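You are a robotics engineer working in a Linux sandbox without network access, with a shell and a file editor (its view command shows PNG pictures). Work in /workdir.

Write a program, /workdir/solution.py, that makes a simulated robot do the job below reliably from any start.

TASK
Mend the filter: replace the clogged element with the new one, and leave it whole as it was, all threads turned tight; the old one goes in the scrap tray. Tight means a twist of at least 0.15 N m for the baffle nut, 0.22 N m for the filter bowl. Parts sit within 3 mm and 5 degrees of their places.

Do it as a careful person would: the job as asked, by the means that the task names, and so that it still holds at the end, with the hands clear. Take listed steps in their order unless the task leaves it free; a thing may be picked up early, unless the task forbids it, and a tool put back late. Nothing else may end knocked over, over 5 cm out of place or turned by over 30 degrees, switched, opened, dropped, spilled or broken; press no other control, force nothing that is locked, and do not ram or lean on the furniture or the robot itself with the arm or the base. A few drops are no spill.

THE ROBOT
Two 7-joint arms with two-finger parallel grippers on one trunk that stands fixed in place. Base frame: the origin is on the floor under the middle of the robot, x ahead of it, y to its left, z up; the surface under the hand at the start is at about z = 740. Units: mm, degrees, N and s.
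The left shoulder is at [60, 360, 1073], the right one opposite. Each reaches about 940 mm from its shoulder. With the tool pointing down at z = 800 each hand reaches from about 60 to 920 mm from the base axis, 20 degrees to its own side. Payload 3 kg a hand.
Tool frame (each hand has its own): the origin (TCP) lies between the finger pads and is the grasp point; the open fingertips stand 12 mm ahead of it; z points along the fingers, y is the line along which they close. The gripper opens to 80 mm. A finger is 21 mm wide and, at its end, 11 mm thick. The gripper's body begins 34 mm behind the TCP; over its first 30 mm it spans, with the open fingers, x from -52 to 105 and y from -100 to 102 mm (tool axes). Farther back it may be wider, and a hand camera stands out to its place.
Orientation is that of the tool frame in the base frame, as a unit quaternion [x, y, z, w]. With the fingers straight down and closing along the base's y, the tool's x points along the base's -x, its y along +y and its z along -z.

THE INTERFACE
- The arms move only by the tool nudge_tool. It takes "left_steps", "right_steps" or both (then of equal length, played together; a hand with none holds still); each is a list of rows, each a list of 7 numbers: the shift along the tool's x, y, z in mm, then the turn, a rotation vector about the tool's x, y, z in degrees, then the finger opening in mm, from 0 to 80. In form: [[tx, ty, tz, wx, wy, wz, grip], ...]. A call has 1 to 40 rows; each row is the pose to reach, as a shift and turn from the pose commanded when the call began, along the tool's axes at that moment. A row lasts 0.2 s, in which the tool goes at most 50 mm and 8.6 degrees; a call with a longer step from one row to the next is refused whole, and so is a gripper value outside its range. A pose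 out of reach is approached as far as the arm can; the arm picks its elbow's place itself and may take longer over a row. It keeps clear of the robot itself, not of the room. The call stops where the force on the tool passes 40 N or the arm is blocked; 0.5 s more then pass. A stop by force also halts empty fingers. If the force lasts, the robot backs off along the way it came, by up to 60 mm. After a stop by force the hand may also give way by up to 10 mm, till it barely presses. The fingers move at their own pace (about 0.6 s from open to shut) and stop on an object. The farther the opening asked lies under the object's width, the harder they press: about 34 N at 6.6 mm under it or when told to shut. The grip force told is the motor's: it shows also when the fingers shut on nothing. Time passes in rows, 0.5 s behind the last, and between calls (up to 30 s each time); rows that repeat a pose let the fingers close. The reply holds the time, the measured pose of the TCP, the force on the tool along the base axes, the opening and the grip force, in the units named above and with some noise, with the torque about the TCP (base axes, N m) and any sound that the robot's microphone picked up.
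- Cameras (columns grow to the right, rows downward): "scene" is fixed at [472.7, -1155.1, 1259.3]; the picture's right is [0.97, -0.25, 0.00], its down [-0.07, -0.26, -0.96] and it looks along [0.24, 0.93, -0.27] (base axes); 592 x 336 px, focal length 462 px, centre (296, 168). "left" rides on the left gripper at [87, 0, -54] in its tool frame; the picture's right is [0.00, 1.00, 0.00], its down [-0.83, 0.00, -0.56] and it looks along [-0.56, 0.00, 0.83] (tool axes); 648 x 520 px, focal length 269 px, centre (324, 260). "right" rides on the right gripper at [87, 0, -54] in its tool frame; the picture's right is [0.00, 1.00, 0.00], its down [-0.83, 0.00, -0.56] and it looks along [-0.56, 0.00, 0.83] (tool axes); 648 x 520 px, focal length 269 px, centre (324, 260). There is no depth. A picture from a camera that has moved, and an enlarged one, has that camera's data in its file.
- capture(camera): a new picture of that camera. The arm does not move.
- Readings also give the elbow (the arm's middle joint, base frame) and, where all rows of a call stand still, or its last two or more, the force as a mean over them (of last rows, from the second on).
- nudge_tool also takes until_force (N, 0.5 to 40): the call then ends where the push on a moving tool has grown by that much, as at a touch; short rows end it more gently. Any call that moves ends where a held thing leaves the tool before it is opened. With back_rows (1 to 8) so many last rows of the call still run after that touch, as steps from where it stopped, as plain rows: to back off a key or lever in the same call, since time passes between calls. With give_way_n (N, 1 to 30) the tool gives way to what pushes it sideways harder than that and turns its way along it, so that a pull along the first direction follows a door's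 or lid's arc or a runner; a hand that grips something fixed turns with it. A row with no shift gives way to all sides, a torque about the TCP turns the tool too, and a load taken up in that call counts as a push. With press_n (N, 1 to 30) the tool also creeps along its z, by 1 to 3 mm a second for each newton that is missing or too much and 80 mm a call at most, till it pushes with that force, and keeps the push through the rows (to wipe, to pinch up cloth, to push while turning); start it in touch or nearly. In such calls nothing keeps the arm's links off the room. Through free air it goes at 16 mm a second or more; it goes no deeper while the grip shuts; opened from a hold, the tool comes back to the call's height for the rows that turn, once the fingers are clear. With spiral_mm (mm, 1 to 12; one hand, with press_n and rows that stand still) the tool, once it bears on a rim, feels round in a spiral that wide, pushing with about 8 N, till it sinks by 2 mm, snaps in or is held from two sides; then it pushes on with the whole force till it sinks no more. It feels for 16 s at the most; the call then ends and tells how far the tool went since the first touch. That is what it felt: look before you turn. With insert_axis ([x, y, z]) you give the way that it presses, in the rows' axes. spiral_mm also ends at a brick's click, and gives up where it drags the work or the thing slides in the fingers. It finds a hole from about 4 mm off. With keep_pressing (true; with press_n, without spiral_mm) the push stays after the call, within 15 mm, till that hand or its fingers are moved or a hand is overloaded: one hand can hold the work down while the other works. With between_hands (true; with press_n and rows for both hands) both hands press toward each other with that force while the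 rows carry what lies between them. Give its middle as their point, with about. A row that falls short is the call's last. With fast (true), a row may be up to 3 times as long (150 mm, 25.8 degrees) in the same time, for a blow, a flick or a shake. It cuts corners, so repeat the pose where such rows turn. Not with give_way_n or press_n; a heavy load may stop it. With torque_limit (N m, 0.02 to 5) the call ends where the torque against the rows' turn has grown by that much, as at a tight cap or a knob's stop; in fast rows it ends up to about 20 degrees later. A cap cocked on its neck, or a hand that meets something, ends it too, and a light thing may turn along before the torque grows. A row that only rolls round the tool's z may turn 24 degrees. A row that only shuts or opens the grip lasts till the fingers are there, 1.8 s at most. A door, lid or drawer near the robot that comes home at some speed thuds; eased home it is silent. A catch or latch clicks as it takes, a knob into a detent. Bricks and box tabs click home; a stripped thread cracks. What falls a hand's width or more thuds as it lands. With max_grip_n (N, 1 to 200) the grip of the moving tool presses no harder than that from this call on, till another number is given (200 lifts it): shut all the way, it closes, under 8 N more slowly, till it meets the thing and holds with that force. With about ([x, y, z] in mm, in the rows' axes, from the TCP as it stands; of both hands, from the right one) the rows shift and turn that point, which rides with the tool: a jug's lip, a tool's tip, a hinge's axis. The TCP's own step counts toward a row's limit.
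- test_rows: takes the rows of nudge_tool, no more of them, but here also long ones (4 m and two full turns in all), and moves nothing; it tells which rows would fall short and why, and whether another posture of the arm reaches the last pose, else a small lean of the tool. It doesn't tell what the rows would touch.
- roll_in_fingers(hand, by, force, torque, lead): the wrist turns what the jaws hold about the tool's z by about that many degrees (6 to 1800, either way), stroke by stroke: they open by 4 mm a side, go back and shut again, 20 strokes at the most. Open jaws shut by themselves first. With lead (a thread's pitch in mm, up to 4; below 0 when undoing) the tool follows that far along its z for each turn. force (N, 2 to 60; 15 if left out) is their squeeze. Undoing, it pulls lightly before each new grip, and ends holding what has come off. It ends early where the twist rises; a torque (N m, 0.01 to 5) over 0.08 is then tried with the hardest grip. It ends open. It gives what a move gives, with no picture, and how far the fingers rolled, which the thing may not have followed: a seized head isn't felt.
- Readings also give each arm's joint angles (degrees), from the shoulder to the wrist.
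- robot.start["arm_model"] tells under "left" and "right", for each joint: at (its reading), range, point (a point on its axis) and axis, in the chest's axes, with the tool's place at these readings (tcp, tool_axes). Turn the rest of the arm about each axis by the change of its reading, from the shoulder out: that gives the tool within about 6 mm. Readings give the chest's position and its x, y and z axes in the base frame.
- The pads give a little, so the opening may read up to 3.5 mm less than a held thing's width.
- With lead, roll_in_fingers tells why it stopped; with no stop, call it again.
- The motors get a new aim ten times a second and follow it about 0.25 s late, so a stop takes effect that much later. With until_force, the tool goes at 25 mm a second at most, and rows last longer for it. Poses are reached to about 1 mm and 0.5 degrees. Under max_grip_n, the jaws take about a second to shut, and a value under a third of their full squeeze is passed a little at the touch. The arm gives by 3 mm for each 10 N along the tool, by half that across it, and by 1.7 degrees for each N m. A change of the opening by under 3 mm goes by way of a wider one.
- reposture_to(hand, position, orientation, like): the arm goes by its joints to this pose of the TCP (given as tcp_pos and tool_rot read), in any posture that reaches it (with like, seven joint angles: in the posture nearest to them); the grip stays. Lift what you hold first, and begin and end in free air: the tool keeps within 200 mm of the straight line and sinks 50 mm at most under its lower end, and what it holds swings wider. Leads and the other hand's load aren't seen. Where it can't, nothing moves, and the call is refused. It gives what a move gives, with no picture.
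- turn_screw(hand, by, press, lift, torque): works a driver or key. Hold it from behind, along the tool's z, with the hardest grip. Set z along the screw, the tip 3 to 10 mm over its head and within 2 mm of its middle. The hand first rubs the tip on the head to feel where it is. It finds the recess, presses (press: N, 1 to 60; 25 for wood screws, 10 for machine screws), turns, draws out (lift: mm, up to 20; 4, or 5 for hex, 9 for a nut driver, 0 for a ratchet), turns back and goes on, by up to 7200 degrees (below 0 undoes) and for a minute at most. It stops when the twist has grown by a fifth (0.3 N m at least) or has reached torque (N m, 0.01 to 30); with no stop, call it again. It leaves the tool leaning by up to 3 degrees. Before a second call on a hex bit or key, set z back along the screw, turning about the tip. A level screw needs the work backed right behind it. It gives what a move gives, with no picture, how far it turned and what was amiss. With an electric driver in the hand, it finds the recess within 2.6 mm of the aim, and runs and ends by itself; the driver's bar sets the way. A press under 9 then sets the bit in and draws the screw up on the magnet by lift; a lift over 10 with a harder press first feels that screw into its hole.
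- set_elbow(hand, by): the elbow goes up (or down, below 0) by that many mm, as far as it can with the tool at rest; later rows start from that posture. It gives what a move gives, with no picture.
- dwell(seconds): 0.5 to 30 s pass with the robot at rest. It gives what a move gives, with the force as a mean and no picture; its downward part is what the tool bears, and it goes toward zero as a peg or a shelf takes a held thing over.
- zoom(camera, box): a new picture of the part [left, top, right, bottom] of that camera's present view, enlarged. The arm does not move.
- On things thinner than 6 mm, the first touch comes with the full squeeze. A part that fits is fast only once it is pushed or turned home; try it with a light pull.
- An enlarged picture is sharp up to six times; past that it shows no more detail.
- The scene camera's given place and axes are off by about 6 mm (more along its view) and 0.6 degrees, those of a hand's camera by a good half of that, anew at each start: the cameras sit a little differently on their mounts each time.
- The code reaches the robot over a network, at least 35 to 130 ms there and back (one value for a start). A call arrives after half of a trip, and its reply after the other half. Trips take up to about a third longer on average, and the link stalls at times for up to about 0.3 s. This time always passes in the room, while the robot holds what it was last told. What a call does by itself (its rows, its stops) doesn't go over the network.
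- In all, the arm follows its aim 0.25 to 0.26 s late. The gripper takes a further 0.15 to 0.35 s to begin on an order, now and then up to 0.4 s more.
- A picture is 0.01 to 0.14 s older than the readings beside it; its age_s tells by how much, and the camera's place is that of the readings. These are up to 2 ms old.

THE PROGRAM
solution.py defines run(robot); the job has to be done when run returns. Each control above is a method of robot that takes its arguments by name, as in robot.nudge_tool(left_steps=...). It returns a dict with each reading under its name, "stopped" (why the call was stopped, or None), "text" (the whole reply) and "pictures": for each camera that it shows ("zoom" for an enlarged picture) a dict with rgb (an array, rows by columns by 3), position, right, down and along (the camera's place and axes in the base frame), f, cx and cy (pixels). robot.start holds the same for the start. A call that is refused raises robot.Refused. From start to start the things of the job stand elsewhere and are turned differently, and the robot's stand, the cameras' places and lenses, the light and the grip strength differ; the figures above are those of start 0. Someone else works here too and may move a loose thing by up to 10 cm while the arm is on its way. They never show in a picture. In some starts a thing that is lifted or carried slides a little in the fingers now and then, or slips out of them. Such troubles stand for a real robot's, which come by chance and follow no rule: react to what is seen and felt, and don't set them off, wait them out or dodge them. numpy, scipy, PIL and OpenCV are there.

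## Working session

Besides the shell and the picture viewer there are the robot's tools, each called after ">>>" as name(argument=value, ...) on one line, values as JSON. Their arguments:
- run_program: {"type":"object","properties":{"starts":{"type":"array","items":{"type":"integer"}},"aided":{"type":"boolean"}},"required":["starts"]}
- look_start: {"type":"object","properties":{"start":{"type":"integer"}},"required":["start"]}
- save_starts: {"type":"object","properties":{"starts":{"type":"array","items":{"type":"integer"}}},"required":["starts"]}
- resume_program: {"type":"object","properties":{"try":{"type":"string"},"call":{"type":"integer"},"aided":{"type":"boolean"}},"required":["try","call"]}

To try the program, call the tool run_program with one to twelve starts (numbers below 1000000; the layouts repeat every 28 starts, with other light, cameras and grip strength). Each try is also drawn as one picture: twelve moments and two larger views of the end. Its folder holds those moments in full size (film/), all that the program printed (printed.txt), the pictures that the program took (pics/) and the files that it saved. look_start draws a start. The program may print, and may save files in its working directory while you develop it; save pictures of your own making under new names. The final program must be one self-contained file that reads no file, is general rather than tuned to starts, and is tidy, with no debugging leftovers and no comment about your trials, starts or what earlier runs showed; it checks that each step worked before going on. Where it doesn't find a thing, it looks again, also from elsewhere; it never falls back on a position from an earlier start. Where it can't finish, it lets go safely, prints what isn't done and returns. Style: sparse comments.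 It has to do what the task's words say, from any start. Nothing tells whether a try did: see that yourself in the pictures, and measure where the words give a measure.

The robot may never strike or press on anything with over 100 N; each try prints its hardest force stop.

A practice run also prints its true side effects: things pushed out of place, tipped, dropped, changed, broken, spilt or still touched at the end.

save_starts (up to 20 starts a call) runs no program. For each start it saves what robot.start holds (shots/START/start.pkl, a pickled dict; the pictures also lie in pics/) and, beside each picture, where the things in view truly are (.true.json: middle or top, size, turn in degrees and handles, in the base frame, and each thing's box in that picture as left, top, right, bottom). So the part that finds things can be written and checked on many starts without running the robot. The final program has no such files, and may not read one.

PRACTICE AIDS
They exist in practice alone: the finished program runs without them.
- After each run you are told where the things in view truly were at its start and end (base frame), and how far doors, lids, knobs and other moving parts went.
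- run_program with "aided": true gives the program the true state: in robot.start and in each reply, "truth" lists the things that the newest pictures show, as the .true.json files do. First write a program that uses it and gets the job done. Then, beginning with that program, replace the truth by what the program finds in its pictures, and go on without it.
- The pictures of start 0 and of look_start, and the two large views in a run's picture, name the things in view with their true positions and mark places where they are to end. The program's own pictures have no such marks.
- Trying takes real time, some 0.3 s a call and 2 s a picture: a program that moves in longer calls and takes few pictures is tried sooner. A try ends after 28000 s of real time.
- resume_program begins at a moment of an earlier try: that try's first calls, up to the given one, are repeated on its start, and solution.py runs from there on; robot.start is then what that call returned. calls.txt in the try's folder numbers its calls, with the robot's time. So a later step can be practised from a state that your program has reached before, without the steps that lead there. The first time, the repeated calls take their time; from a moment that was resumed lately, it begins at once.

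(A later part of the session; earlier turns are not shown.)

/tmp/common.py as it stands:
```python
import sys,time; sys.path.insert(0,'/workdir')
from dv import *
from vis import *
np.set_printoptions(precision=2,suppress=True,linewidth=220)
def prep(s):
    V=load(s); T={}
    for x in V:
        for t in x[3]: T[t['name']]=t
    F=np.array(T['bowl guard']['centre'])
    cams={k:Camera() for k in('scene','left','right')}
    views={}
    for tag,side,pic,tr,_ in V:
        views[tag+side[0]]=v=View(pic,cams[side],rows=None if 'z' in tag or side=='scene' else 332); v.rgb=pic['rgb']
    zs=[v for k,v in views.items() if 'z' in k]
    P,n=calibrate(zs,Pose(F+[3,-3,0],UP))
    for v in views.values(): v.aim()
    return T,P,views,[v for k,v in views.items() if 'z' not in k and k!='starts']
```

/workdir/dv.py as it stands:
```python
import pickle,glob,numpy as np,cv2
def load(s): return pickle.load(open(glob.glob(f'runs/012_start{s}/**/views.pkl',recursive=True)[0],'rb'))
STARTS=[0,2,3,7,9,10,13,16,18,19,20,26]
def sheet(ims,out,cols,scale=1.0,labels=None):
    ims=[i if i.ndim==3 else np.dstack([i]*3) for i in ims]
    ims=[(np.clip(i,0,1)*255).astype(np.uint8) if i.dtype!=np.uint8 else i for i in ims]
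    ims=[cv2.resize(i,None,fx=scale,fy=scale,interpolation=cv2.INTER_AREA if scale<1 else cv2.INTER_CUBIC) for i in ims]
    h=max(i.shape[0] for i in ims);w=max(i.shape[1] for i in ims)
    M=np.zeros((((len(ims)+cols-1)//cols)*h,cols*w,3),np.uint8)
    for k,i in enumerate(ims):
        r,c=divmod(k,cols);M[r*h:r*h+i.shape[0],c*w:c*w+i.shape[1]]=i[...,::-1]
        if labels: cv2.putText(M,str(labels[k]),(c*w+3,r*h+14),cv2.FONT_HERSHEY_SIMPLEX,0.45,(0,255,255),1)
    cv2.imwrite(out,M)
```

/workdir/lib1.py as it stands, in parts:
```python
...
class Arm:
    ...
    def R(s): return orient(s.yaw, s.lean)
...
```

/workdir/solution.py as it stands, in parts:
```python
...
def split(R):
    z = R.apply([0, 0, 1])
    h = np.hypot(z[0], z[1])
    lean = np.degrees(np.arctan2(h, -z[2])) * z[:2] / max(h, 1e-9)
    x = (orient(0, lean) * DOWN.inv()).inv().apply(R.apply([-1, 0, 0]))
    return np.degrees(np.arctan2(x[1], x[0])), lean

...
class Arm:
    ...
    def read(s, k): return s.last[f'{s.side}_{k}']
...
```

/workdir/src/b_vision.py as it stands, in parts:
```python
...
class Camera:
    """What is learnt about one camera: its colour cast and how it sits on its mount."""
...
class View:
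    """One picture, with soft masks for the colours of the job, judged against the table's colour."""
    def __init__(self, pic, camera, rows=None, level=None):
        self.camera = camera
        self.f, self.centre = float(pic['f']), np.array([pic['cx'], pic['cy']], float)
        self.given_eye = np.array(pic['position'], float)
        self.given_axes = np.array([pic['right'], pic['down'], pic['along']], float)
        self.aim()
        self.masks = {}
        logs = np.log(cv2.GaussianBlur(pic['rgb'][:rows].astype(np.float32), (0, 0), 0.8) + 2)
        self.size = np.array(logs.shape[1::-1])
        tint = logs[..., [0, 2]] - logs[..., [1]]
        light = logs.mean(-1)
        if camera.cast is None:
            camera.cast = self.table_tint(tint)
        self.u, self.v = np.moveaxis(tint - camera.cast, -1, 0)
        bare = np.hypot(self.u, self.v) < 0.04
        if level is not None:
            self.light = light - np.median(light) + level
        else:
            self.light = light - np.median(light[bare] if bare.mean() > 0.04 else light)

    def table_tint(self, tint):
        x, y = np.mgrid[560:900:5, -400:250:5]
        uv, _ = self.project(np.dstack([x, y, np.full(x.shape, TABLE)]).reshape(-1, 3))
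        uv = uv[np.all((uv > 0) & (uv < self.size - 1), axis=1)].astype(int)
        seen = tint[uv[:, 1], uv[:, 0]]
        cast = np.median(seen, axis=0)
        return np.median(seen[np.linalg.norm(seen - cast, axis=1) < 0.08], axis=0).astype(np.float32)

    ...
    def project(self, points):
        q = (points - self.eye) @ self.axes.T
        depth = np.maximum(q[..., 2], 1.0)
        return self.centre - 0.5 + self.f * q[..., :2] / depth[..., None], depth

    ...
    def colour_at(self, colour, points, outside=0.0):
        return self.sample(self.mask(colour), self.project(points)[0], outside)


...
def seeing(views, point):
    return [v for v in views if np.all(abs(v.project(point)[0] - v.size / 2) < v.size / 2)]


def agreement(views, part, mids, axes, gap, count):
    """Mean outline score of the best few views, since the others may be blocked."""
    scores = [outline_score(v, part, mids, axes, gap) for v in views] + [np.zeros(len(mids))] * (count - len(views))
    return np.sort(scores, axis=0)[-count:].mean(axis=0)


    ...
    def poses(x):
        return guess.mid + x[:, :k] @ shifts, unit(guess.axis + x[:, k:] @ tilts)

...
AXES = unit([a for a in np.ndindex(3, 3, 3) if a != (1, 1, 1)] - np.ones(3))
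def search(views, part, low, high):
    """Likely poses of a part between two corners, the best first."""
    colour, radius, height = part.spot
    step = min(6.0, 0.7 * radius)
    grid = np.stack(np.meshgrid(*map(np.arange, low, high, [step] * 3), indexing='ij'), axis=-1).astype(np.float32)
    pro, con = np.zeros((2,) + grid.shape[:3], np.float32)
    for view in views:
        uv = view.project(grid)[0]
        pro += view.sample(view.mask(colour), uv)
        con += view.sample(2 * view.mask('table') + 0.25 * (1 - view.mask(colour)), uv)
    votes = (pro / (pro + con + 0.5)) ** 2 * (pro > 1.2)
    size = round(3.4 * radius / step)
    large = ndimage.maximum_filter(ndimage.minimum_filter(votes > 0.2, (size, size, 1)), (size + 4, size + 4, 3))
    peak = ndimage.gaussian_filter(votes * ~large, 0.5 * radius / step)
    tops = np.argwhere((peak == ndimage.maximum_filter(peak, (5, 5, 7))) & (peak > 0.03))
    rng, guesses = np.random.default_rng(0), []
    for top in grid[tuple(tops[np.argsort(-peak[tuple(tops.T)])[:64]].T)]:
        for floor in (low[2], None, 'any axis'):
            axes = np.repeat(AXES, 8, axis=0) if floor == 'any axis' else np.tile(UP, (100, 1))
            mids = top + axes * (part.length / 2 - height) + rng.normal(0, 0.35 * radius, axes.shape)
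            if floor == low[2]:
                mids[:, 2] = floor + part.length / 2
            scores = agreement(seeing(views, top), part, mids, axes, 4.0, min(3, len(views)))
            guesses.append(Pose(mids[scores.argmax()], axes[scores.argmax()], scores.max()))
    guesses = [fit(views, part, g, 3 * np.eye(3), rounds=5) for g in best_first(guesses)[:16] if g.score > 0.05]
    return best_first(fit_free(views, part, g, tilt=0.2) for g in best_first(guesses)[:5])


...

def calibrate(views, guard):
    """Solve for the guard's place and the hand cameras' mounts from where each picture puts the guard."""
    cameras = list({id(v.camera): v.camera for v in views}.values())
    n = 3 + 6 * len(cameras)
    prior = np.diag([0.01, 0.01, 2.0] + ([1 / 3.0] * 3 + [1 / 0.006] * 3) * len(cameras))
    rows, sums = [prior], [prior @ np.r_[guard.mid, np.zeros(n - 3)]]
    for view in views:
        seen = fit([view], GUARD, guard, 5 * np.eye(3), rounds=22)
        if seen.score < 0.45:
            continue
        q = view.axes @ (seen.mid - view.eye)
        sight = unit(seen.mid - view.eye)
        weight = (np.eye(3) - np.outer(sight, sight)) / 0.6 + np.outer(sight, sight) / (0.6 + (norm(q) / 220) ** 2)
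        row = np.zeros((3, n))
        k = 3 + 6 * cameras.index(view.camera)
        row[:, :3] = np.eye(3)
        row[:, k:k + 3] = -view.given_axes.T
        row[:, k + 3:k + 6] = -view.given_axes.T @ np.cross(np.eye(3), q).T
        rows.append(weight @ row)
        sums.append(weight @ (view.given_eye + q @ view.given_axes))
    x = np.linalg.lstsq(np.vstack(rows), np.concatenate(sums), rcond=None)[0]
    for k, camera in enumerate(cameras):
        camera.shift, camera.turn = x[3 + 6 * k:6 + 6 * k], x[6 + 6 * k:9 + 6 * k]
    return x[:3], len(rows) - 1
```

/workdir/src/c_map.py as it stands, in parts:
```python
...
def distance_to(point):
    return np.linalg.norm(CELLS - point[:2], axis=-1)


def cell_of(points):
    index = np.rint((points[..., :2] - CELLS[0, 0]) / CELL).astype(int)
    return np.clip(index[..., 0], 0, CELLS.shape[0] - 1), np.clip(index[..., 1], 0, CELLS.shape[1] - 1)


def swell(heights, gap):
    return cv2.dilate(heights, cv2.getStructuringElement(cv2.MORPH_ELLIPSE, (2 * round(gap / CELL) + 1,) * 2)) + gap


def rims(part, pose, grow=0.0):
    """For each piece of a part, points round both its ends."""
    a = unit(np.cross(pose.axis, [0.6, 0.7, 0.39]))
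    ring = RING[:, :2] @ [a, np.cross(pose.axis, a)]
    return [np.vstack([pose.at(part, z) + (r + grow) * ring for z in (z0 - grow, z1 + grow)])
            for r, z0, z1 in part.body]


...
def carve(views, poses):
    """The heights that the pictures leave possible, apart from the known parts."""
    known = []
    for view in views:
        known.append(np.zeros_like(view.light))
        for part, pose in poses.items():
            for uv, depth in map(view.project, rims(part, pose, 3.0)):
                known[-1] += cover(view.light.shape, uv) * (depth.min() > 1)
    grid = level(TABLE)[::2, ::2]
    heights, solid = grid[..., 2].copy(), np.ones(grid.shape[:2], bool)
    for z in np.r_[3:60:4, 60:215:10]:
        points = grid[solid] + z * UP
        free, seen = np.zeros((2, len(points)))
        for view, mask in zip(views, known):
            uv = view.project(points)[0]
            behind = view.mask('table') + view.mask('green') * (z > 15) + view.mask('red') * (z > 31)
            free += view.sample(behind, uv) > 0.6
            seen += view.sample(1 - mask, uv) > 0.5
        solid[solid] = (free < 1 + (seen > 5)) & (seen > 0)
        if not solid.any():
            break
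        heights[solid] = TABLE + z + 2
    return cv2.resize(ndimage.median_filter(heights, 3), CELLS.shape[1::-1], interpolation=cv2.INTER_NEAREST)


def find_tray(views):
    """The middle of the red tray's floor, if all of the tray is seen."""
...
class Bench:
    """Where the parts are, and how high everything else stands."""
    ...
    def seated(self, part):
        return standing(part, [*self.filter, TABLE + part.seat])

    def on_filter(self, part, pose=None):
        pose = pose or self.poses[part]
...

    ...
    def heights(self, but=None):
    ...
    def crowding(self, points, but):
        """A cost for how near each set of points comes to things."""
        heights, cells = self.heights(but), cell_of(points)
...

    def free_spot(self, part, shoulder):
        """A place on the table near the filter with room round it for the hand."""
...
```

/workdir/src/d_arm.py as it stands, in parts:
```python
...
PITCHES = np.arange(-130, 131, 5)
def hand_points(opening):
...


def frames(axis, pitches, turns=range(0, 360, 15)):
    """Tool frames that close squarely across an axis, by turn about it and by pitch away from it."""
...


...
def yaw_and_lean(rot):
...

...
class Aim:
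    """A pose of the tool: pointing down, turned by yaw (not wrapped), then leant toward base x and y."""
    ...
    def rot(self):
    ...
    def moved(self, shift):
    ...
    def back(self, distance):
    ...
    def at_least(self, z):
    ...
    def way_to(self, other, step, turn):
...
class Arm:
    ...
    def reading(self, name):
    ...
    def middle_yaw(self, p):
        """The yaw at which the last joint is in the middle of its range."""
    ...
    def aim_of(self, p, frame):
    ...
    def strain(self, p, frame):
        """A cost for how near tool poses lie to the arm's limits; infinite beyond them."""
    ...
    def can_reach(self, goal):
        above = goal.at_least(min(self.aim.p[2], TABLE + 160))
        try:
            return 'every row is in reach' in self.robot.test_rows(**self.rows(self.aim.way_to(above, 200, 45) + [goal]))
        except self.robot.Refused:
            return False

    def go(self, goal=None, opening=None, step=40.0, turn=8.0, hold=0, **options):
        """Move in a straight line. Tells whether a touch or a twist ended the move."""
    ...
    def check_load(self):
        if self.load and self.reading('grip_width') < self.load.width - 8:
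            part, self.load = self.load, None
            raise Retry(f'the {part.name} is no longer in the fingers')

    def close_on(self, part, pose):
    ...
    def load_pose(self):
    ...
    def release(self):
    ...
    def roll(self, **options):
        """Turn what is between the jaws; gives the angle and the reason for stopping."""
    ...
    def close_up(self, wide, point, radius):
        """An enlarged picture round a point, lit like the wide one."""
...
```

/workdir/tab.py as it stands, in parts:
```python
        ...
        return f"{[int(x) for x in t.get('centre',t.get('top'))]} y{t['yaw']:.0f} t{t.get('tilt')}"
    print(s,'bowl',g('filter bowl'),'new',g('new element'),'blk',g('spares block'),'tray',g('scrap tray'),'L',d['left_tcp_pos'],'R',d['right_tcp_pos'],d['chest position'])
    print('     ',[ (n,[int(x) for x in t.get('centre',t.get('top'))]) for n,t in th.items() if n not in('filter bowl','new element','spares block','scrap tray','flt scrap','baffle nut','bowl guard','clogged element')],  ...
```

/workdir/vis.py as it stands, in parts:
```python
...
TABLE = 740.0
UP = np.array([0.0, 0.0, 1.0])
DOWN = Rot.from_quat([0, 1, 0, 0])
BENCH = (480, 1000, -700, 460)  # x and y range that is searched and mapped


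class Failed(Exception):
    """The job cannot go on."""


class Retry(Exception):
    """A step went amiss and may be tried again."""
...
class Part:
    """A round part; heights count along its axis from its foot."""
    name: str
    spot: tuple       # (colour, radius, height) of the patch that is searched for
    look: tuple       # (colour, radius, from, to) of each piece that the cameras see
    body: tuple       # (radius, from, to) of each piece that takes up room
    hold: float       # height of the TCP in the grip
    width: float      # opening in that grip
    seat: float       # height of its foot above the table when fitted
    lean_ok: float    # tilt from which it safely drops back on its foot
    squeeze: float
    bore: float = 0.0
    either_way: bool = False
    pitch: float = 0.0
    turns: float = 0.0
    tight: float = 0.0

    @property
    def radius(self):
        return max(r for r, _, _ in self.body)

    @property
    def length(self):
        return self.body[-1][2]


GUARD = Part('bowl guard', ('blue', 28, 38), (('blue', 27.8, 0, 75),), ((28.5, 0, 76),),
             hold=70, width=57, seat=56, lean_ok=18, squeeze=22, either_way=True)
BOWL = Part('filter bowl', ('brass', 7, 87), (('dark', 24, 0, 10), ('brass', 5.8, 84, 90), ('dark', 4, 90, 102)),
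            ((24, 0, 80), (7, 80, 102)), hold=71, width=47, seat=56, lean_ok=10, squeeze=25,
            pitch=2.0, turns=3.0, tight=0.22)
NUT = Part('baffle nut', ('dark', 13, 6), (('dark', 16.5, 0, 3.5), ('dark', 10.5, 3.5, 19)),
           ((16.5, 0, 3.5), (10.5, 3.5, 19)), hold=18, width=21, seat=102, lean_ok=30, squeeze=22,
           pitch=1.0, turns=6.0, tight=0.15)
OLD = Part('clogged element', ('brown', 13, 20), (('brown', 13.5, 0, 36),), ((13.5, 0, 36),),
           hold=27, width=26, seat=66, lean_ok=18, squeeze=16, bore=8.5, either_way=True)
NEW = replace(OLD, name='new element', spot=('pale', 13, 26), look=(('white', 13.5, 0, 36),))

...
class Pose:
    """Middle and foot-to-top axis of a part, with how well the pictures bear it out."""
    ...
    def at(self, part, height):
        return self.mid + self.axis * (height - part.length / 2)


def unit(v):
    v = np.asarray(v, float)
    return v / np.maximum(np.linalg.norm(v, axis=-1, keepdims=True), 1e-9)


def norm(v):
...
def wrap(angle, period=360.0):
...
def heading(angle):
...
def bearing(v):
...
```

```bash
cd /workdir && python3 - <<'EOF'
s=open('src/a_base.py').read()
s=s.replace('''BENCH = (480, 1000, -700, 460)  # x and y range that is searched and mapped
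''','''BENCH = (480, 1000, -700, 460)  # x and y range that is searched and mapped
HEAD = TABLE + 56
FILTER_BODY = ((52, HEAD), (22, HEAD + 10), (3, HEAD + 60))  # radius and top of head, thread and stud
PICTURE = np.array([648, 520])
ABOVE_FINGERS = 332  # picture rows that the open fingers never reach
GAPE = 22  # how much wider than a part the fingers open
STANDOFF = 60
''')
s=s.replace('''def unit(v):''','''def standing(part, foot):
    return Pose(np.asarray(foot, float) + UP * part.length / 2, UP)


def unit(v):''')
open('src/a_base.py','w').write(s)
s=open('src/b_vision.py').read()
s=s.replace("pic['rgb'][:rows].astype(np.float32)","pic['rgb'].astype(np.float32)")
old=s[s.index("        self.size = np.array(logs"):s.index("    def table_tint")]
new='''        tint, light = logs[:rows, :, [0, 2]] - logs[:rows, :, [1]], logs.mean(-1)
        self.size = np.array(tint.shape[1::-1])
        if camera.cast is None:
            camera.cast = self.table_tint(tint)
        self.u, self.v = np.moveaxis(tint - camera.cast, -1, 0).copy()
        bare = np.hypot(self.u, self.v) < 0.04
        if level is None:
            self.all_light = light - np.median(light[:rows][bare] if bare.mean() > 0.04 else light)
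        else:
            self.all_light = light - np.median(light) + level
        self.light = self.all_light[:rows]

'''
s=s.replace(old,new)
s=s.replace('''def calibrate(views''','''def settle(views, part, pose):
    """Correct a fit by what is known of how things come to rest."""
    across = 2 * np.eye(3)[:2]
    if pose.tilt < 9:
        if abs(pose.at(part, 0)[2] - TABLE) < 5:
            return fit(views, part, standing(part, [*pose.mid[:2], TABLE]), across)
        return fit(views, part, Pose(pose.mid, UP), 2 * np.eye(3))
    if part is not NUT and abs(pose.tilt - 90) < 10 and abs(pose.mid[2] - TABLE - part.radius) < 5:
        flat = Pose(np.array([*pose.mid[:2], TABLE + part.radius]), unit(pose.axis * [1, 1, 0]))
        return fit(views, part, flat, across, 0.05 * np.cross(UP, flat.axis))
    return pose


def window_turn(views, pose):
    """The bearing of the guard's six windows, which repeats every 60 degrees."""
    angles = np.arange(0, 360, 2.0)
    normals = np.column_stack([heading(angles).T, 0 * angles])
    ring, total = pose.at(GUARD, 33) + 27.8 * normals, 0j
    for view in views:
        facing = np.maximum(np.sum(normals[:, :2] * unit((view.eye - ring)[:, :2]), axis=1) - 0.4, 0)
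        blue = view.colour_at('blue', ring)
        total += np.sum(facing * (np.average(blue, weights=facing + 1e-9) - blue) * np.exp(6j * np.radians(angles)))
    return float(np.degrees(np.angle(total)) / 6)


def calibrate(views''')
old=s[s.index("        for floor in (low[2]"):s.index("            scores = agreement(seeing(views, top)")]
new='''        for axes, on_floor in ((upright, True), (upright, False), (np.repeat(AXES, 8, axis=0), False)):
            mids = top + axes * (part.length / 2 - height) + rng.normal(0, 0.35 * radius, axes.shape)
            if on_floor:
                mids[:, 2] = low[2] + part.length / 2
'''
s=s.replace(old,new).replace("rng, guesses = np.random.default_rng(0), []","rng, guesses, upright = np.random.default_rng(0), [], np.tile(UP, (100, 1))")
s=s.replace("(0.6 + (norm(q) / 220) ** 2)","(0.6 + (norm(q) / 170) ** 2)")
open('src/b_vision.py','w').write(s)
EOF
cat > src/e_job.py <<'EOF'


# ---------------------------------------------------------------- the job

class Job:
    def __init__(self, robot):
        self.robot = robot
        self.arms = [Arm(robot, 'right'), Arm(robot, 'left')]
        self.bench = Bench()
        self.windows = 0.0      # bearing of the guard's windows as found
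        self.guard_turn = 0.0   # how far the guard has been turned since
        self.steps = [(f'take off the {part.name}', self.take_off, part) for part in (GUARD, BOWL, NUT)]
        self.steps.append(('put the clogged element in the scrap tray', self.scrap, OLD))
        self.steps += [(f'fit the {part.name}', self.put_on, part) for part in (NEW, NUT, BOWL, GUARD)]

    def do(self):
        self.survey()
        while self.steps:
            title, step, part = self.steps[0]
            self.attempt(title, step, part)
            print(f'Done: {title}.')
            del self.steps[0]

    def attempt(self, title, step, part):
        for count in range(TRIES):
            try:
                if count:
                    self.let_go()
                    self.locate(part)
                return step(part)
            except Retry as trouble:
                print(f'Trouble on the way to {title}: {trouble}.')
        raise Failed(f'{TRIES} tries to {title} failed')

    # ------------------------------------------------------------ getting about

    def nearest(self, point):
        return min(self.arms, key=lambda arm: norm(arm.shoulder[:2] - point[:2]) + 30 * arm.sign)

    def travel(self, arm, goal):
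        """Cross to above a pose, high enough for the hand and its load to pass over everything."""
        points = hand_points(arm.reading('grip_width'))
        if arm.load:
            points = np.vstack([points, *rims(arm.load, arm.grasp)])
        tops, height = swell(self.bench.heights(arm.load), 14), TABLE
        for aim in [arm.aim] + arm.aim.way_to(goal, 10, 5):
            offsets = aim.rot.apply(points)
            height = max(height, np.max(tops[cell_of(aim.p + offsets)] - offsets[:, 2]) + 6)
        if height > arm.aim.p[2] + 1:
            arm.go(arm.aim.at_least(height))
        arm.go(goal.at_least(height), hold=1)

    def lower(self, arm, goal):
        if norm(goal.p - arm.aim.p) > 0.5 and arm.go(goal, step=10, until_force=4):
            if norm(goal.p - arm.aim.p) > 3:
                raise Retry('something is in the way')

    def rest(self, arm):
        home = Aim(np.array([470.0, 400.0 * arm.sign, 1080.0]), 0.0, np.zeros(2))
        if norm(arm.aim.p - home.p) > 30:
            arm.go(arm.aim.at_least(TABLE + 220))
            self.travel(arm, home)

    def use(self, arm):
        for other in self.arms:
            if other is not arm:
                self.rest(other)

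    def let_go(self):
        """Set down whatever is held, and lift both hands clear."""
        for arm in self.arms:
            if arm.load:
                arm.go(arm.aim.moved(30 * UP), step=10)
                self.set_down(arm, self.bench.free_spot(arm.load, arm.shoulder), arm.load.lean_ok)
            if arm.reading('grip_width') > 8 and arm.opening < arm.reading('grip_width'):
                arm.go(opening=arm.reading('grip_width') + GAPE, hold=3)
            arm.go(arm.aim.at_least(TABLE + 200), step=15)
            arm.go(opening=80, hold=2)

    # ------------------------------------------------------------ looking

    def hover(self, arm, point, turn, height):
        """Bring the hand over a point, leaning as far as the reach asks, and take a picture."""
        self.use(arm)
        yaw = arm.middle_yaw(point) - turn * arm.sign
        out = unit((point - arm.shoulder)[:2])
        for lean in range(0, 55, 5):
            aim = Aim(np.array([*(point[:2] - out * np.tan(np.radians(lean)) * (height - point[2])), height]),
                      yaw, out * lean)
            if arm.strain(aim.p, aim.rot.as_matrix()) < 2 + lean / 8:
                break
        arm.opening = 80.0
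        self.travel(arm, aim)
        return arm.view()

    def circle(self, arm, point, radius, height, turns=(-100, 0, 100)):
        """Wide and enlarged pictures of one place from several sides."""
        wide, close = [], []
        for turn in turns:
            wide.append(self.hover(arm, point, turn, height))
            close.append(arm.close_up(wide[-1], point, radius))
        return wide, close

    def overview(self, turn):
        y = -60 if self.bench.filter is None else self.bench.filter[1]
        stations = ((self.arms[1], 680, y + 190), (self.arms[0], 680, y - 370), (self.arms[0], 690, y - 130))
        return [self.hover(arm, np.array([x, y, TABLE]), turn, TABLE + 300) for arm, x, y in stations]

    def survey(self):
        """Find the filter, set the cameras by it, and map the bench."""
        bench = self.bench
        views = [View(self.robot.start['pictures'][arm.side], arm.camera, ABOVE_FINGERS) for arm in self.arms]
        for turn in SIDES:
            views += self.overview(turn)
            found = search(views, GUARD, (560, -450, HEAD), (920, 350, HEAD + 70))
            found = [pose for pose in found if pose.score > 0.3 and pose.tilt < 12]
            if found:
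                break
        else:
            raise Failed('the filter was not found')
        guard, close = standing(GUARD, [*found[0].mid[:2], HEAD]), []
        main = self.nearest(guard.mid)
        for arm in sorted(self.arms, key=lambda arm: arm is main):
            wide, enlarged = self.circle(arm, guard.mid, 68, TABLE + 210)
            views, close = views + wide, close + enlarged
        place, used = calibrate(close, guard)
        if used < 4:
            raise Failed('the filter could not be measured')
        for view in views + close:
            view.aim()
        bench.filter = place[:2]
        bench.poses = {part: bench.seated(part) for part in (OLD, NUT, BOWL, GUARD)}
        self.windows = window_turn(close, bench.poses[GUARD])
        bench.survey(views)
        bench.tray = find_tray(views)
        bench.poses[NEW] = self.hunt(NEW, views)
        bench.survey(views)

    def examine(self, part, point, spread):
        """Look closely at one place; gives the part's pose if it is there."""
        arm, size = self.nearest(point), part.length / 2 + part.radius + spread
        wide, close = self.circle(arm, point, size, max(TABLE + 170, point[2] + part.length / 2 + 70))
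        low, high = np.maximum(point - size, [0, -9999, TABLE]), point + size
        found = search(close if spread < 50 else wide, part, low, high)
        pose = settle(close, part, found[0]) if found else None
        return (pose if pose and pose.score > part.sure else None), wide

    def hunt(self, part, views):
        """Search the whole bench, from more sides if need be."""
        refuted = []
        for turn in (*SIDES, None):
            for guess in search(views, part, (540, -560, TABLE), (980, 400, TABLE + 20 + part.length))[:3]:
                if guess.score > 0.3 and all(norm(guess.mid - point) > 20 for point in refuted):
                    pose, wide = self.examine(part, guess.mid, 15)
                    views += wide
                    if pose:
                        return pose
                    refuted.append(guess.mid)
            if turn is not None:
                views += self.overview(turn)
        raise Failed(f'the {part.name} was not found')

    def locate(self, part):
        """Find a part that may no longer be where it was."""
        pose, views = self.examine(part, self.bench.poses[part].mid, 15)
        self.bench.poses[part] = pose or self.hunt(part, views)

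    def confirm(self, arm, part, pose):
        """The pose of a part under the hand, if it is still about the same."""
        close = [arm.close_up(arm.view(), pose.mid, part.length / 2 + part.radius + 10)]
        seen = fit(close, part, pose, 3 * np.eye(3)[:2])
        if seen.score < part.sure - 0.15 or norm(seen.mid - pose.mid) > 9:
            raise Retry(f'the {part.name} is not where it was')
        if part is GUARD and pose.tilt < 9:
            self.guard_turn += wrap(window_turn(close, seen) - self.windows - self.guard_turn, 60)
        return seen

    # ------------------------------------------------------------ choosing how to hold things

    def holds(self, arm, part, pose, pitches, mid=None, turns=range(0, 360, 15)):
        """Tool places, frames and costs for holding a part that has this pose, by turn and pitch."""
        frame = frames(pose.axis, pitches, turns)
        if mid is None:
            p = np.broadcast_to(pose.at(part, part.hold), frame.shape[:-1]).copy()
            tips = 12 * abs(frame[..., 2, 2]) + 10.5 * abs(frame[..., 2, 0])
            p[..., 2] = np.maximum(p[..., 2], pose.mid[2] - pose.drop(part) + tips + 2.5)
        else:
            p = pose.mid - frame @ mid
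        cost = arm.strain(p, frame) + np.where(abs(frame[..., 2, 1]) < 0.3, 0, np.inf)
        able = np.isfinite(cost)
        points = p[able][:, None] + hand_points(min(part.width + GAPE, 80)) @ np.swapaxes(frame[able], 1, 2)
        cost[able] += self.bench.crowding(points, part)
        cost[able] += 0.5 * self.bench.crowding(points - 0.5 * STANDOFF * frame[able][:, None, :, 2], part)
        return p, frame, cost

    def first_reachable(self, options):
        for cost, arm, p, frame, *rest in sorted(options, key=lambda option: option[0])[:25]:
            self.use(arm)
            if np.isfinite(cost) and arm.can_reach(arm.aim_of(p, frame)):
                return arm, arm.aim_of(p, frame), *rest
        raise Failed('there is no way to reach a part or its place')

    def plan(self, part, goal, tilt_ok):
        """Arm and grip to take a part to its goal, or else to a free spot where it can be taken anew."""
        pose, options = self.bench.poses[part], []
        ends = [pose] + [Pose(pose.mid, -pose.axis)] * (part.either_way and pose.tilt > 60)
        screwed = part.pitch and self.bench.on_filter(part)
        for arm in self.arms:
            spot = self.bench.free_spot(part, arm.shoulder)
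            for target, tilt, detour in ((goal, tilt_ok, 0), (spot, part.lean_ok, 20 * (goal is not None))):
                if target is None:
                    continue
                placing = self.holds(arm, part, target, PITCHES)[2].min(axis=0)
                left = abs(PITCHES[:, None] - PITCHES)
                placing = np.where(left <= tilt, placing + 0.4 * left, np.inf).min(axis=1) + 0.1 * abs(PITCHES) + detour
                placing[abs(PITCHES) > (0 if screwed else 30 if tilt == 0 else 180)] = np.inf
                for end in ends:
                    p, frame, cost = self.holds(arm, part, end, PITCHES)
                    cost = cost + placing + 1.0 * (arm is not self.nearest(self.bench.filter))
                    for i in zip(*np.unravel_index(np.argsort(cost, axis=None)[:25], cost.shape)):
                        swing = 0.004 * abs(arm.aim_of(p[i], frame[i]).yaw - arm.aim.yaw)
                        options.append((cost[i] + swing, arm, p[i], frame[i], end, target))
        return self.first_reachable(options)

    def delivery(self, arm, target, tilt_ok, turns=range(0, 360, 15)):
        """The tool pose that brings the load to a target, upright within tilt_ok."""
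        pitch = np.degrees(np.arctan2(arm.grasp.axis[0], -arm.grasp.axis[2]))
        tilts = np.arange(-(tilt_ok // 3), tilt_ok // 3 + 1) * 3.0
        p, frame, cost = self.holds(arm, arm.load, target, pitch + tilts, arm.grasp.mid, turns)
        options = [(cost[i] + 0.4 * abs(tilts[i[1]]) + 0.01 * abs(arm.aim_of(p[i], frame[i]).yaw - arm.aim.yaw),
                    arm, p[i], frame[i]) for i in np.ndindex(cost.shape)]
        return self.first_reachable(options)[1]

    # ------------------------------------------------------------ handling

    def pick(self, part, goal=None, tilt_ok=0):
        """Take hold of a part and lift it. Gives the arm and the target that the grip was chosen for."""
        arm, aim, pose, target = self.plan(part, goal, tilt_ok)
        fitted = self.bench.on_filter(part)
        arm.opening = min(part.width + GAPE, 80.0)
        self.travel(arm, aim.back(STANDOFF))
        self.lower(arm, aim.back(STANDOFF))
        seen = self.confirm(arm, part, pose)
        if not fitted or norm(seen.mid - pose.mid) > 3:
            aim, pose = aim.moved(seen.mid - pose.mid), Pose(seen.mid, pose.axis)
        self.bench.poses[part] = pose
        arm.go(aim.back(STANDOFF - 15), step=15)
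        self.lower(arm, aim)
        arm.close_on(part, pose)
        if part.pitch and fitted:
            self.unscrew(arm, part)
        if part is GUARD:
            self.guard_turn -= arm.aim.yaw
        arm.go(arm.aim.moved(15 * UP), step=4)
        return arm, target

    def set_down(self, arm, target, tilt_ok):
        part, aim = arm.load, self.delivery(arm, target, tilt_ok)
        self.travel(arm, aim.moved(22 * UP))
        if not arm.go(aim.moved(-14 * UP), step=5, until_force=3):
            raise Retry(f'the {part.name} met nothing to stand on')
        landed = arm.load_pose()
        if landed.mid[2] - landed.drop(part) > target.at(part, 0)[2] + 16:
            raise Retry(f'something lies where the {part.name} is to stand')
        self.bench.poses[part] = standing(part, [*landed.at(part, 0)[:2], target.at(part, 0)[2]])
        self.withdraw(arm)
        self.bench.poses[part] = self.confirm(arm, part, self.bench.poses[part])

    def withdraw(self, arm):
        if arm.load is GUARD:
            self.guard_turn += arm.aim.yaw
        if arm.load:
            arm.release()
        arm.go(arm.aim.moved(10 * UP), step=5)
        arm.go(arm.aim.back(STANDOFF - 5), step=20, hold=1)

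    def fetch(self, part, goal, tilt_ok):
        """Pick a part up in a grip that suits its goal, standing it up or bringing it nearer first if need be."""
        for _ in range(3):
            arm, target = self.pick(part, goal, tilt_ok)
            if target is goal:
                return arm
            self.set_down(arm, target, part.lean_ok)
        raise Retry(f'no grip on the {part.name} suits its place')

    def unscrew(self, arm, part):
        grasp, arm.load = arm.grasp, None
        for _ in range(6):
            reply = arm.roll(by=-1440, force=30, lead=-part.pitch)
            if 'come off' in (reply['stopped'] or ''):
                arm.load, arm.grasp = part, grasp
                arm.go(opening=0, max_grip_n=part.squeeze)
                return
            if reply['stopped']:
                break
            self.centre(arm, arm.aim.p[2])
        raise Retry(f'the {part.name} did not come off its thread ({reply["stopped"]})')

    def centre(self, arm, height, yaw=None):
        arm.go(Aim(np.array([*self.bench.filter, height]), arm.aim.yaw if yaw is None else yaw, np.zeros(2)), step=5, hold=1)

    def screw_on(self, arm, part):
        turned = 0.0
        for _ in range(6):
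            reply = arm.roll(by=1800, force=15, lead=part.pitch, torque=1.5 * part.tight)
            turned += abs(reply['fingers rolled'])
            if reply['stopped']:
                break
            self.centre(arm, arm.aim.p[2])
        if 'twist' not in (reply['stopped'] or '') or turned < 0.7 * 360 * part.turns:
            raise Retry(f'the {part.name} did not run home: {turned:.0f} degrees ({reply["stopped"]})')

    def tighten(self, arm, part):
        """Twist with the hardest grip till the wrist reads well over the torque asked for."""
        self.centre(arm, TABLE + part.seat + part.hold, arm.middle_yaw(arm.aim.p) + 40)
        rest = arm.twist()
        arm.go(opening=0, hold=6, max_grip_n=200)
        twist = best = 0.0
        for _ in range(14):
            turn = (0.5 if twist > 0.1 else 1.0) * 2 / part.pitch ** 2 * 2
            arm.go(replace(arm.aim, yaw=arm.aim.yaw - turn), turn=1, hold=1, torque_limit=2)
            twist = arm.twist() - rest
            best = max(best, twist)
            if twist > 1.55 * part.tight:
                break
        arm.go(opening=part.width + GAPE, hold=3)
        if best < 1.15 * part.tight:
            raise Retry(f'the {part.name} bore only {best:.2f} N m')
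        print(f'The {part.name} is tightened to {best:.2f} N m.')

    # ------------------------------------------------------------ the steps

    def take_off(self, part):
        arm, spot = self.pick(part)
        self.set_down(arm, spot, part.lean_ok)

    def look_for_tray(self):
        for turn in SIDES:
            if self.bench.tray is None:
                views = self.overview(turn)
            else:
                views = [self.hover(self.nearest(self.bench.tray), self.bench.tray, turn, TABLE + 250)]
            self.bench.tray = find_tray(views)
            if self.bench.tray is not None:
                return
        raise Failed('the scrap tray was not found')

    def scrap(self, part):
        if self.bench.tray is None:
            self.look_for_tray()
        arm = self.fetch(part, standing(part, self.bench.tray), 30)
        self.set_down(arm, standing(part, self.bench.tray), 30)

    def put_on(self, part):
        bench, seat = self.bench, self.bench.seated(part)
        arm = self.fetch(part, seat, 0)
        turns = np.arange(0, 360, 60) - self.guard_turn if part is GUARD else range(0, 360, 15)
        aim = self.delivery(arm, seat, 0, turns)
        over = bench.heights(part)[distance_to(bench.filter) < 20].max() + 12 - seat.at(part, 0)[2]
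        self.travel(arm, aim.moved(over * UP))
        self.before_seating(arm, part)
        arm.go(aim.moved(-6 * UP), step=4, until_force=4)
        rise = part.pitch * part.turns
        if part.pitch or arm.aim.p[2] > aim.p[2] + 2:
            arm.go(hold=3, press_n=10, spiral_mm=5, insert_axis=arm.aim.rot.inv().apply(-UP).tolist())
        bench.poses[part] = Pose(np.array([*bench.filter, arm.load_pose().mid[2]]), UP)
        if arm.aim.p[2] > aim.p[2] + rise + 3.5:
            raise Retry(f'the {part.name} did not sink into place')
        if part.pitch:
            arm.release()
            self.centre(arm, TABLE + part.seat + part.hold + rise)
            self.screw_on(arm, part)
            self.tighten(arm, part)
        bench.poses[part] = seat
        self.withdraw(arm)
        self.confirm(arm, part, seat)

    def before_seating(self, arm, part):
        pass


def run(robot):
    job = Job(robot)
    try:
        job.do()
    except (Failed, Retry, robot.Refused) as trouble:
        print(f'Stopped: {trouble}. Not done: {"; ".join(title for title, _, _ in job.steps)}.')
    try:
        job.let_go()
        for arm in job.arms:
            job.rest(arm)
    except (Failed, Retry, robot.Refused) as trouble:
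        print(f'The hands could not be cleared: {trouble}.')
EOF
python3 - <<'EOF'
s=open('/workdir/src/a_base.py').read()
s=s.replace("STANDOFF = 60\n","STANDOFF = 60\nSIDES = (-45, 45, 125, -125)  # turns of the hand from which to look\nTRIES = 6\n")
s=s.replace('''        return self.mid + self.axis * (height - part.length / 2)
''','''        return self.mid + self.axis * (height - part.length / 2)

    def drop(self, part):
        """How far the part's lowest point lies under its middle."""
        return max(r * norm(self.axis[:2]) - (z - part.length / 2) * self.axis[2] for r, *ends in part.body for z in ends)
''')
s=s.replace("    squeeze: float\n","    squeeze: float\n    sure: float = 0.55  # outline score from which a close look is believed\n")
open('/workdir/src/a_base.py','w').write(s)
EOF
cat > dev.py <<'EOF'


# ================= development harness
import pickle, traceback, time as _time
np.set_printoptions(precision=1, suppress=True, linewidth=220)
NAMES = {p.name: p for p in (GUARD, BOWL, NUT, OLD, NEW)}
class Spy:
    def __init__(s, r):
        s.r, s.start, s.Refused = r, r.start, r.Refused
        s.T = {}; s.fresh = {}; s.clock = 0; s.note(r.start)
    def note(s, rep):
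        s.clock = rep.get('clock', s.clock)
        if rep.get('pictures') and rep.get('truth') is not None:
            s.fresh = {t['name']: t for t in rep['truth']}; s.T.update(s.fresh)
    def __getattr__(s, name):
        f = getattr(s.r, name)
        def call(**kw):
            rep = f(**kw); s.note(rep)
            ex = [l for l in rep['text'].split('\n') if l.startswith(('heard', 'fingers rolled', 'the right tool', 'the left tool'))]
            if name == 'test_rows':
                if 'every row is in reach' not in rep: print('   test:', rep['text'][:160])
            elif rep.get('stopped') or ex:
                side = kw.get('hand') or ('left' if 'left_steps' in kw else 'right')
                print(f"   t{s.clock:.0f} {side[0]} {rep.get(side+'_tcp_pos')} w{rep.get(side+'_grip_width')}", (rep['stopped'] or '').split(';')[0].replace('the force on the tool changed by as much as was asked','touch').replace('stopped in ','')[:130], ex or '')
            return rep
        return call
SPY = None; SAVED = []; TAG = ['']
def tp(name):
    t = SPY.fresh.get(name) or SPY.T.get(name)
    return 'T?' if not t else f"T{[int(x) for x in t['centre']]} t{t['tilt']} y{t['yaw']:.0f}" + ('' if name in SPY.fresh else '(old)')
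def fmt(p): return 'None' if p is None else f'{p.mid} t{p.tilt:.0f} s{p.score:.2f}'
_vinit = View.__init__
def vinit(self, pic, camera, rows=None, level=None):
    _vinit(self, pic, camera, rows, level)
    if SAVE and TAG[0]:
        SAVED.append(dict(tag=TAG[0], pic={**pic, 'rgb': cv2.imencode('.png', pic['rgb'])[1]}, rows=rows, level=level, cam=(camera.cast, camera.shift, camera.turn), truth=dict(SPY.fresh), clock=SPY.clock,
                          arms={a.side: (a.aim.p, a.aim.rot.as_matrix(), a.reading('grip_width'), a.grasp and (a.grasp.mid, a.grasp.axis)) for a in JOB[0].arms}))
View.__init__ = vinit
JOB = []
def hook(name, before=None, after=None):
    f = getattr(Job, name)
    def g(self, *a, **k):
        old = TAG[0]
        if before: before(self, *a)
        try:
            out = f(self, *a, **k)
        finally:
            TAG[0] = old
        return (after(self, out, *a) or out) if after else out
    setattr(Job, name, g)
def tag(t): TAG[0] = t
def a_survey(self, out):
    print(f't{SPY.clock:.0f} filter', self.bench.filter, tp('bowl guard'), 'win %.1f' % self.windows, 'tray', self.bench.tray, tp('scrap tray'), 'new', fmt(self.bench.poses[NEW]), tp('new element'))
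    if SAVE: np.save('map.npy', self.bench.heights())
hook('survey', None, a_survey)
hook('examine', lambda s, part, *a: tag('examine ' + part.name), lambda s, out, part, p, sp: print(f'  t{SPY.clock:.0f} examine', part.name, p, '->', fmt(out[0]), tp(part.name)))
def a_plan(self, out, part, goal, tilt):
    arm, aim, pose, target = out
    print(f'  t{SPY.clock:.0f} plan', part.name, arm.side, aim.p, 'yaw %.0f' % aim.yaw, aim.lean, '->', target.mid, 'goal' if target is goal else 'spot')
hook('plan', None, a_plan)
hook('delivery', None, lambda s, aim, arm, *a: print(f'  t{SPY.clock:.0f} deliver', aim.p, 'yaw %.0f' % aim.yaw, aim.lean))
_fit = fit; LAST = [None]
def fit(*a, **k):
    LAST[0] = _fit(*a, **k); return LAST[0]
_confirm = Job.confirm
def confirm(self, arm, part, pose):
    tag('confirm ' + part.name)
    try:
        return _confirm(self, arm, part, pose)
    except Retry:
        t = SPY.fresh.get(part.name)
        if CHEAT and t and norm(np.array(t['centre']) - pose.mid) < 8 and abs(t['tilt'] - pose.tilt) < 9:
            print('  (cheat)'); return Pose(np.array([*t['centre'][:2], pose.mid[2]]), pose.axis)
        raise
    finally:
        tag(''); print(f'  t{SPY.clock:.0f} confirm', part.name, pose.mid, '->', fmt(LAST[0]), tp(part.name), 'turn %.0f' % self.guard_turn if part is GUARD else '')
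Job.confirm = confirm
SCENE = Camera()
def before_seating(self, arm, part):
    tag('hand ' + part.name)
    lp = arm.load_pose(); arm.close_up(arm.view(), lp.mid, part.length / 2 + part.radius + 10)
    print(f'  t{SPY.clock:.0f} in hand', fmt(lp), tp(part.name), 'w', arm.reading('grip_width'))
    sc = View(SPY.start['pictures']['scene'], SCENE); u, v = sc.project(lp.mid)[0]
    View(SPY.zoom(camera='scene', box=[int(u - 53), int(v - 30), int(u + 53), int(v + 30)])['pictures']['zoom'], SCENE)
    tag('')
if hasattr(Job, 'before_seating'): Job.before_seating = before_seating
_init = Job.__init__
def init(self, robot):
    _init(self, robot); JOB.append(self)
Job.__init__ = init
_run = run
def run(robot):
    global SPY
    SPY = Spy(robot)
    try:
        _run(SPY)
    except Exception:
        print(traceback.format_exc())
    print('END t', SPY.clock, 'cpu', _time.process_time())
    if SAVE: pickle.dump(SAVED, open('views.pkl', 'wb'))
SAVE = True; CHEAT = True
EOF
cat > build.sh <<'EOF'
#!/bin/bash
cd /workdir
cat src/a_base.py src/b_vision.py src/c_map.py src/d_arm.py src/e_job.py > vis.py
if [ "$1" = final ]; then cp vis.py solution.py; else cat vis.py dev.py > solution.py; fi
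python3 -m pyflakes vis.py 2>/dev/null; python3 -c "import solution" && wc -l vis.py
EOF
chmod +x build.sh; ./build.sh
```

```text
1083 vis.py
```

```bash
cd /workdir && cat > /tmp/mock.py <<'EOF'
from common import *
import vis, pickle
class Mock:
    class Refused(Exception): pass
    def __init__(s,st):
        s.start=dict(pickle.load(open(f'/workdir/shots/{st}/start.pkl','rb'))); s.state={k:v for k,v in s.start.items() if k!='pictures'}; s.state['stopped']=None; s.job=None; s.t=0
    def test_rows(s,**k): return {'every row is in reach':1}
    def dwell(s,seconds): 
        s.n=getattr(s,'n',0)+1
        return {**s.state,'left_wrist_torque':[0,0,s.n*0.02],'right_wrist_torque':[0,0,s.n*0.02]}
    def roll_in_fingers(s,hand,by,**k):
        return {**s.state,'stopped':'it has come off' if by<0 else 'the twist','fingers rolled':2000}
    def nudge_tool(s,**k):
        side='left' if 'left_steps' in k else 'right'; arm=[a for a in s.job.arms if a.side==side][0]
        rows=np.array(k[side+'_steps']); assert len(rows)<=40; s.t+=0.2*len(rows)+0.5
        prev=np.vstack([np.zeros(7),rows[:-1]])
        assert np.linalg.norm(rows[:,:3]-prev[:,:3],axis=1).max()<50
        assert np.degrees((Rot.from_rotvec(prev[:,3:6],degrees=True).inv()*Rot.from_rotvec(rows[:,3:6],degrees=True)).magnitude()).max()<8.6
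        r=rows[-1]; p=arm.aim.p+arm.aim.rot.apply(r[:3]); R=arm.aim.rot*Rot.from_rotvec(r[3:6],degrees=True)
        st=dict(s.state); st['stopped']=None
        if k.get('until_force')==3: p=p+14*UP; st['stopped']='touch'
        y,l=yaw_and_lean(R); y=arm.middle_yaw(p)+wrap(y-arm.middle_yaw(p))
        st[side+'_tcp_pos']=p; st[side+'_tool_rot']=R.as_quat(); st[side+'_joint angles']=[0]*6+[arm.sign*(y-bearing(p-arm.shoulder))]
        st[side+'_grip_width']=r[6] if r[6]>0 else s.part.width; st[side+'_gripper_force']=0 if r[6]>0 else 20
        s.state=st; return st
def trial(st,mod=None,quiet=False):
    T,P,allv,views=prep(st); r=Mock(st); job=Job(r); r.job=job; b=job.bench
    n=T['new element']; c=np.array(n['centre'])
    b.filter=P[:2]; b.poses={p:b.seated(p) for p in (OLD,NUT,BOWL,GUARD)}
    b.poses[NEW]=settle(views,NEW,search(views,NEW,[c[0]-30,c[1]-30,740],c+30)[0]); b.survey(views); b.tray=find_tray(views)
    if mod: mod(job)
    job.survey=lambda:None
    job.confirm=lambda arm,part,pose:pose
    job.hover=lambda arm,*a:views[0]
    op=job.plan; od=job.delivery; of=job.first_reachable
    def fr(o):
        job.c=min(x[0] for x in o); return of(o)
    def plan(part,g,t):
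        r.part=part; t0=time.time(); o=op(part,g,t); a=o[1]
        if not quiet or part is NEW or part is OLD: print('  plan',part.name[:7],o[0].side,a.p.round(),round(a.yaw),a.lean.round(),'->',o[3].mid.round(),'c%.1f'%job.c,'%.1fs'%(time.time()-t0))
        return o
    def dl(arm,*a):
        o=od(arm,*a)
        if not quiet or r.part is NEW or r.part is OLD: print('       put',o.p.round(),round(o.yaw),o.lean.round(),'c%.1f'%job.c)
        return o
    job.plan=plan; job.delivery=dl; job.first_reachable=fr
    print('start',st,'new',c,n['tilt']); vis.print=lambda *a:None if a[0].startswith(('Done','The')) else print(*a)
    job.do(); job.let_go(); print('  time',round(r.t))
if __name__=='__main__':
    for k,st in enumerate(map(int,sys.argv[1:])): trial(st,quiet=k>0)
EOF
python3 /tmp/mock.py 13 0 2 3 7 9 10 16 18 19 20 26
```

```text
start 13 new [ 652. -104.  752.] 90
  plan bowl gu right [730. -89. 866.] -15 [34. -9.] -> [ 680. -248.  778.] c6.5 0.5s
       put [ 680. -248.  810.] -30 [ 30. -18.] c0.3
  plan filter  right [730. -89. 867.] -30 [0. 0.] -> [638.  50. 791.] c0.0 0.4s
       put [638.  50. 811.] -15 [0. 0.] c0.2
  plan baffle  right [730. -89. 860.] 0 [0. 0.] -> [ 590. -318.  750.] c6.9 0.5s
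       put [ 590. -318.  758.] 0 [0. 0.] c6.0
  plan clogged left [730. -89. 833.] -15 [14. -4.] -> [829. 101. 762.] c12.0 0.8s
       put [829. 101. 771.] -15 [14. -4.] c8.7
  plan new ele right [ 643. -103.  758.] -10 [30. -5.] -> [ 590. -148.  758.] c39.6 1.0s
       put [ 588. -145.  767.] 120 [ 27. -47.] c4.7
  plan new ele right [ 589. -146.  767.] 75 [0. 0.] -> [730. -89. 824.] c0.9 0.9s
       put [730. -89. 833.] 75 [0. 0.] c0.8
  plan baffle  right [ 590. -318.  758.] 75 [0. 0.] -> [730. -89. 852.] c6.8 0.6s
       put [730. -89. 860.] 75 [0. 0.] c0.9
  plan filter  right [638.  50. 811.] 105 [0. 0.] -> [730. -89. 847.] c0.0 0.7s
       put [730. -89. 867.] 105 [0. 0.] c0.0
  plan bowl gu right [ 680. -248.  810.] 105 [-8. 29.] -> [730. -89. 834.] c7.6 0.8s
       put [730. -89. 866.] 120 [-15.  26.] c5.1
  time 230
start 0 new [ 690. -162.  764.] 37
  plan clogged left [731. -90. 833.] 0 [20.  0.] -> [830. 100. 762.] c11.7 0.9s
       put [830. 100. 771.] 0 [20.  0.] c7.9
  plan new ele right [ 690. -166.  771.] 80 [ 2. 12.] -> [731. -90. 824.] c13.4 0.8s
       put [731. -90. 833.] 90 [ -0. -25.] c0.9
  time 208
start 2 new [794. -71. 758.] 0
  plan clogged left [730. -39. 833.] 0 [10.  0.] -> [828. 152. 762.] c10.6 0.8s
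       put [828. 152. 771.] 0 [10.  0.] c7.9
  plan new ele right [793. -71. 767.] 150 [0. 0.] -> [730. -39. 824.] c11.3 0.7s
       put [730. -39. 833.] 150 [0. 0.] c0.8
  time 210
start 3 new [ 888. -249.  758.] 0
  plan clogged left [730. -40. 833.] 0 [10.  0.] -> [828. 148. 762.] c10.7 0.9s
       put [828. 148. 771.] 0 [10.  0.] c8.1
  plan new ele right [ 887. -249.  767.] 15 [24.  6.] -> [730. -40. 824.] c5.0 0.7s
       put [730. -40. 833.] 0 [25.  0.] c0.9
  time 220
start 7 new [ 907. -214.  758.] 0
  plan clogged left [730.  10. 833.] 0 [10.  0.] -> [829. 200. 762.] c9.1 0.7s
       put [829. 200. 771.] 0 [10.  0.] c6.4
  plan new ele right [ 907. -215.  767.] 15 [29.  8.] -> [730.  10. 824.] c8.9 0.7s
       put [730.  10. 833.] -15 [29. -8.] c1.1
  time 218
start 9 new [ 741. -171.  758.] 0
  plan clogged left [730. -90. 833.] -15 [19. -5.] -> [828. 100. 762.] c11.7 0.9s
       put [828. 100. 771.] 0 [20.  0.] c8.0
  plan new ele right [ 741. -171.  767.] 90 [0. 0.] -> [730. -90. 824.] c5.0 1.0s
       put [730. -90. 833.] 90 [0. 0.] c0.8
  time 209
start 10 new [ 810. -181.  772.] 0
  plan clogged left [730. -89. 833.] -15 [19. -5.] -> [829. 102. 762.] c13.7 0.6s
       put [829. 102. 771.] -60 [ 10. -17.] c10.3
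  plan new ele right [ 810. -181.  780.] 0 [5. 0.] -> [730. -89. 824.] c2.3 0.6s
       put [730. -89. 833.] 0 [5. 0.] c0.9
  time 208
start 16 new [ 651. -177.  752.] 90
  plan clogged left [730. -40. 833.] 0 [10.  0.] -> [828. 151. 762.] c11.9 0.7s
       put [828. 151. 771.] -15 [10. -3.] c9.4
  plan new ele right [ 643. -173.  758.] -21 [ 28. -11.] -> [ 630. -200.  758.] c39.8 1.0s
       put [ 628. -197.  767.] 120 [ 27. -47.] c4.8
  plan new ele right [ 629. -198.  767.] 120 [0. 0.] -> [730. -40. 824.] c0.8 1.1s
       put [730. -40. 833.] 120 [0. 0.] c0.8
  time 233
start 18 new [ 803. -263.  758.] 0
  plan clogged left [730.  11. 833.] 0 [0. 0.] -> [828. 202. 762.] c8.8 0.8s
       put [828. 202. 771.] -90 [0. 0.] c7.9
  plan new ele right [ 803. -263.  767.] -75 [0. 0.] -> [730.  11. 824.] c2.3 0.8s
       put [730.  11. 833.] -15 [0. 0.] c1.4
  time 213
start 19 new [708. 105. 758.] 0
  plan clogged right [730.  11. 833.] 15 [19.  5.] -> [830. -35. 762.] c18.9 0.7s
       put [830. -35. 771.] 15 [19.  5.] c16.0
  plan new ele left [707. 106. 767.] -75 [0. 0.] -> [730.  11. 824.] c2.3 0.7s
       put [730.  11. 833.] -75 [0. 0.] c0.8
  time 210
start 20 new [685. -62. 758.] 0
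  plan clogged left [ 731. -141.  833.] -15 [24. -6.] -> [831.  50. 762.] c16.0 0.6s
       put [831.  50. 771.] -15 [24. -6.] c11.6
  plan new ele right [686. -63. 767.] -45 [0. 0.] -> [ 731. -141.  824.] c1.9 1.0s
       put [ 731. -141.  833.] -30 [0. 0.] c1.0
  time 212
start 26 new [ 731. -207.  772.] 0
  plan clogged left [729. -90. 833.] 0 [15.  0.] -> [828.  99. 762.] c13.2 0.9s
       put [828.  99. 771.] -15 [14. -4.] c10.0
  plan new ele right [ 730. -207.  780.] 90 [0. 0.] -> [729. -90. 824.] c2.2 0.7s
       put [729. -90. 833.] 90 [0. 0.] c0.9
  time 209
```

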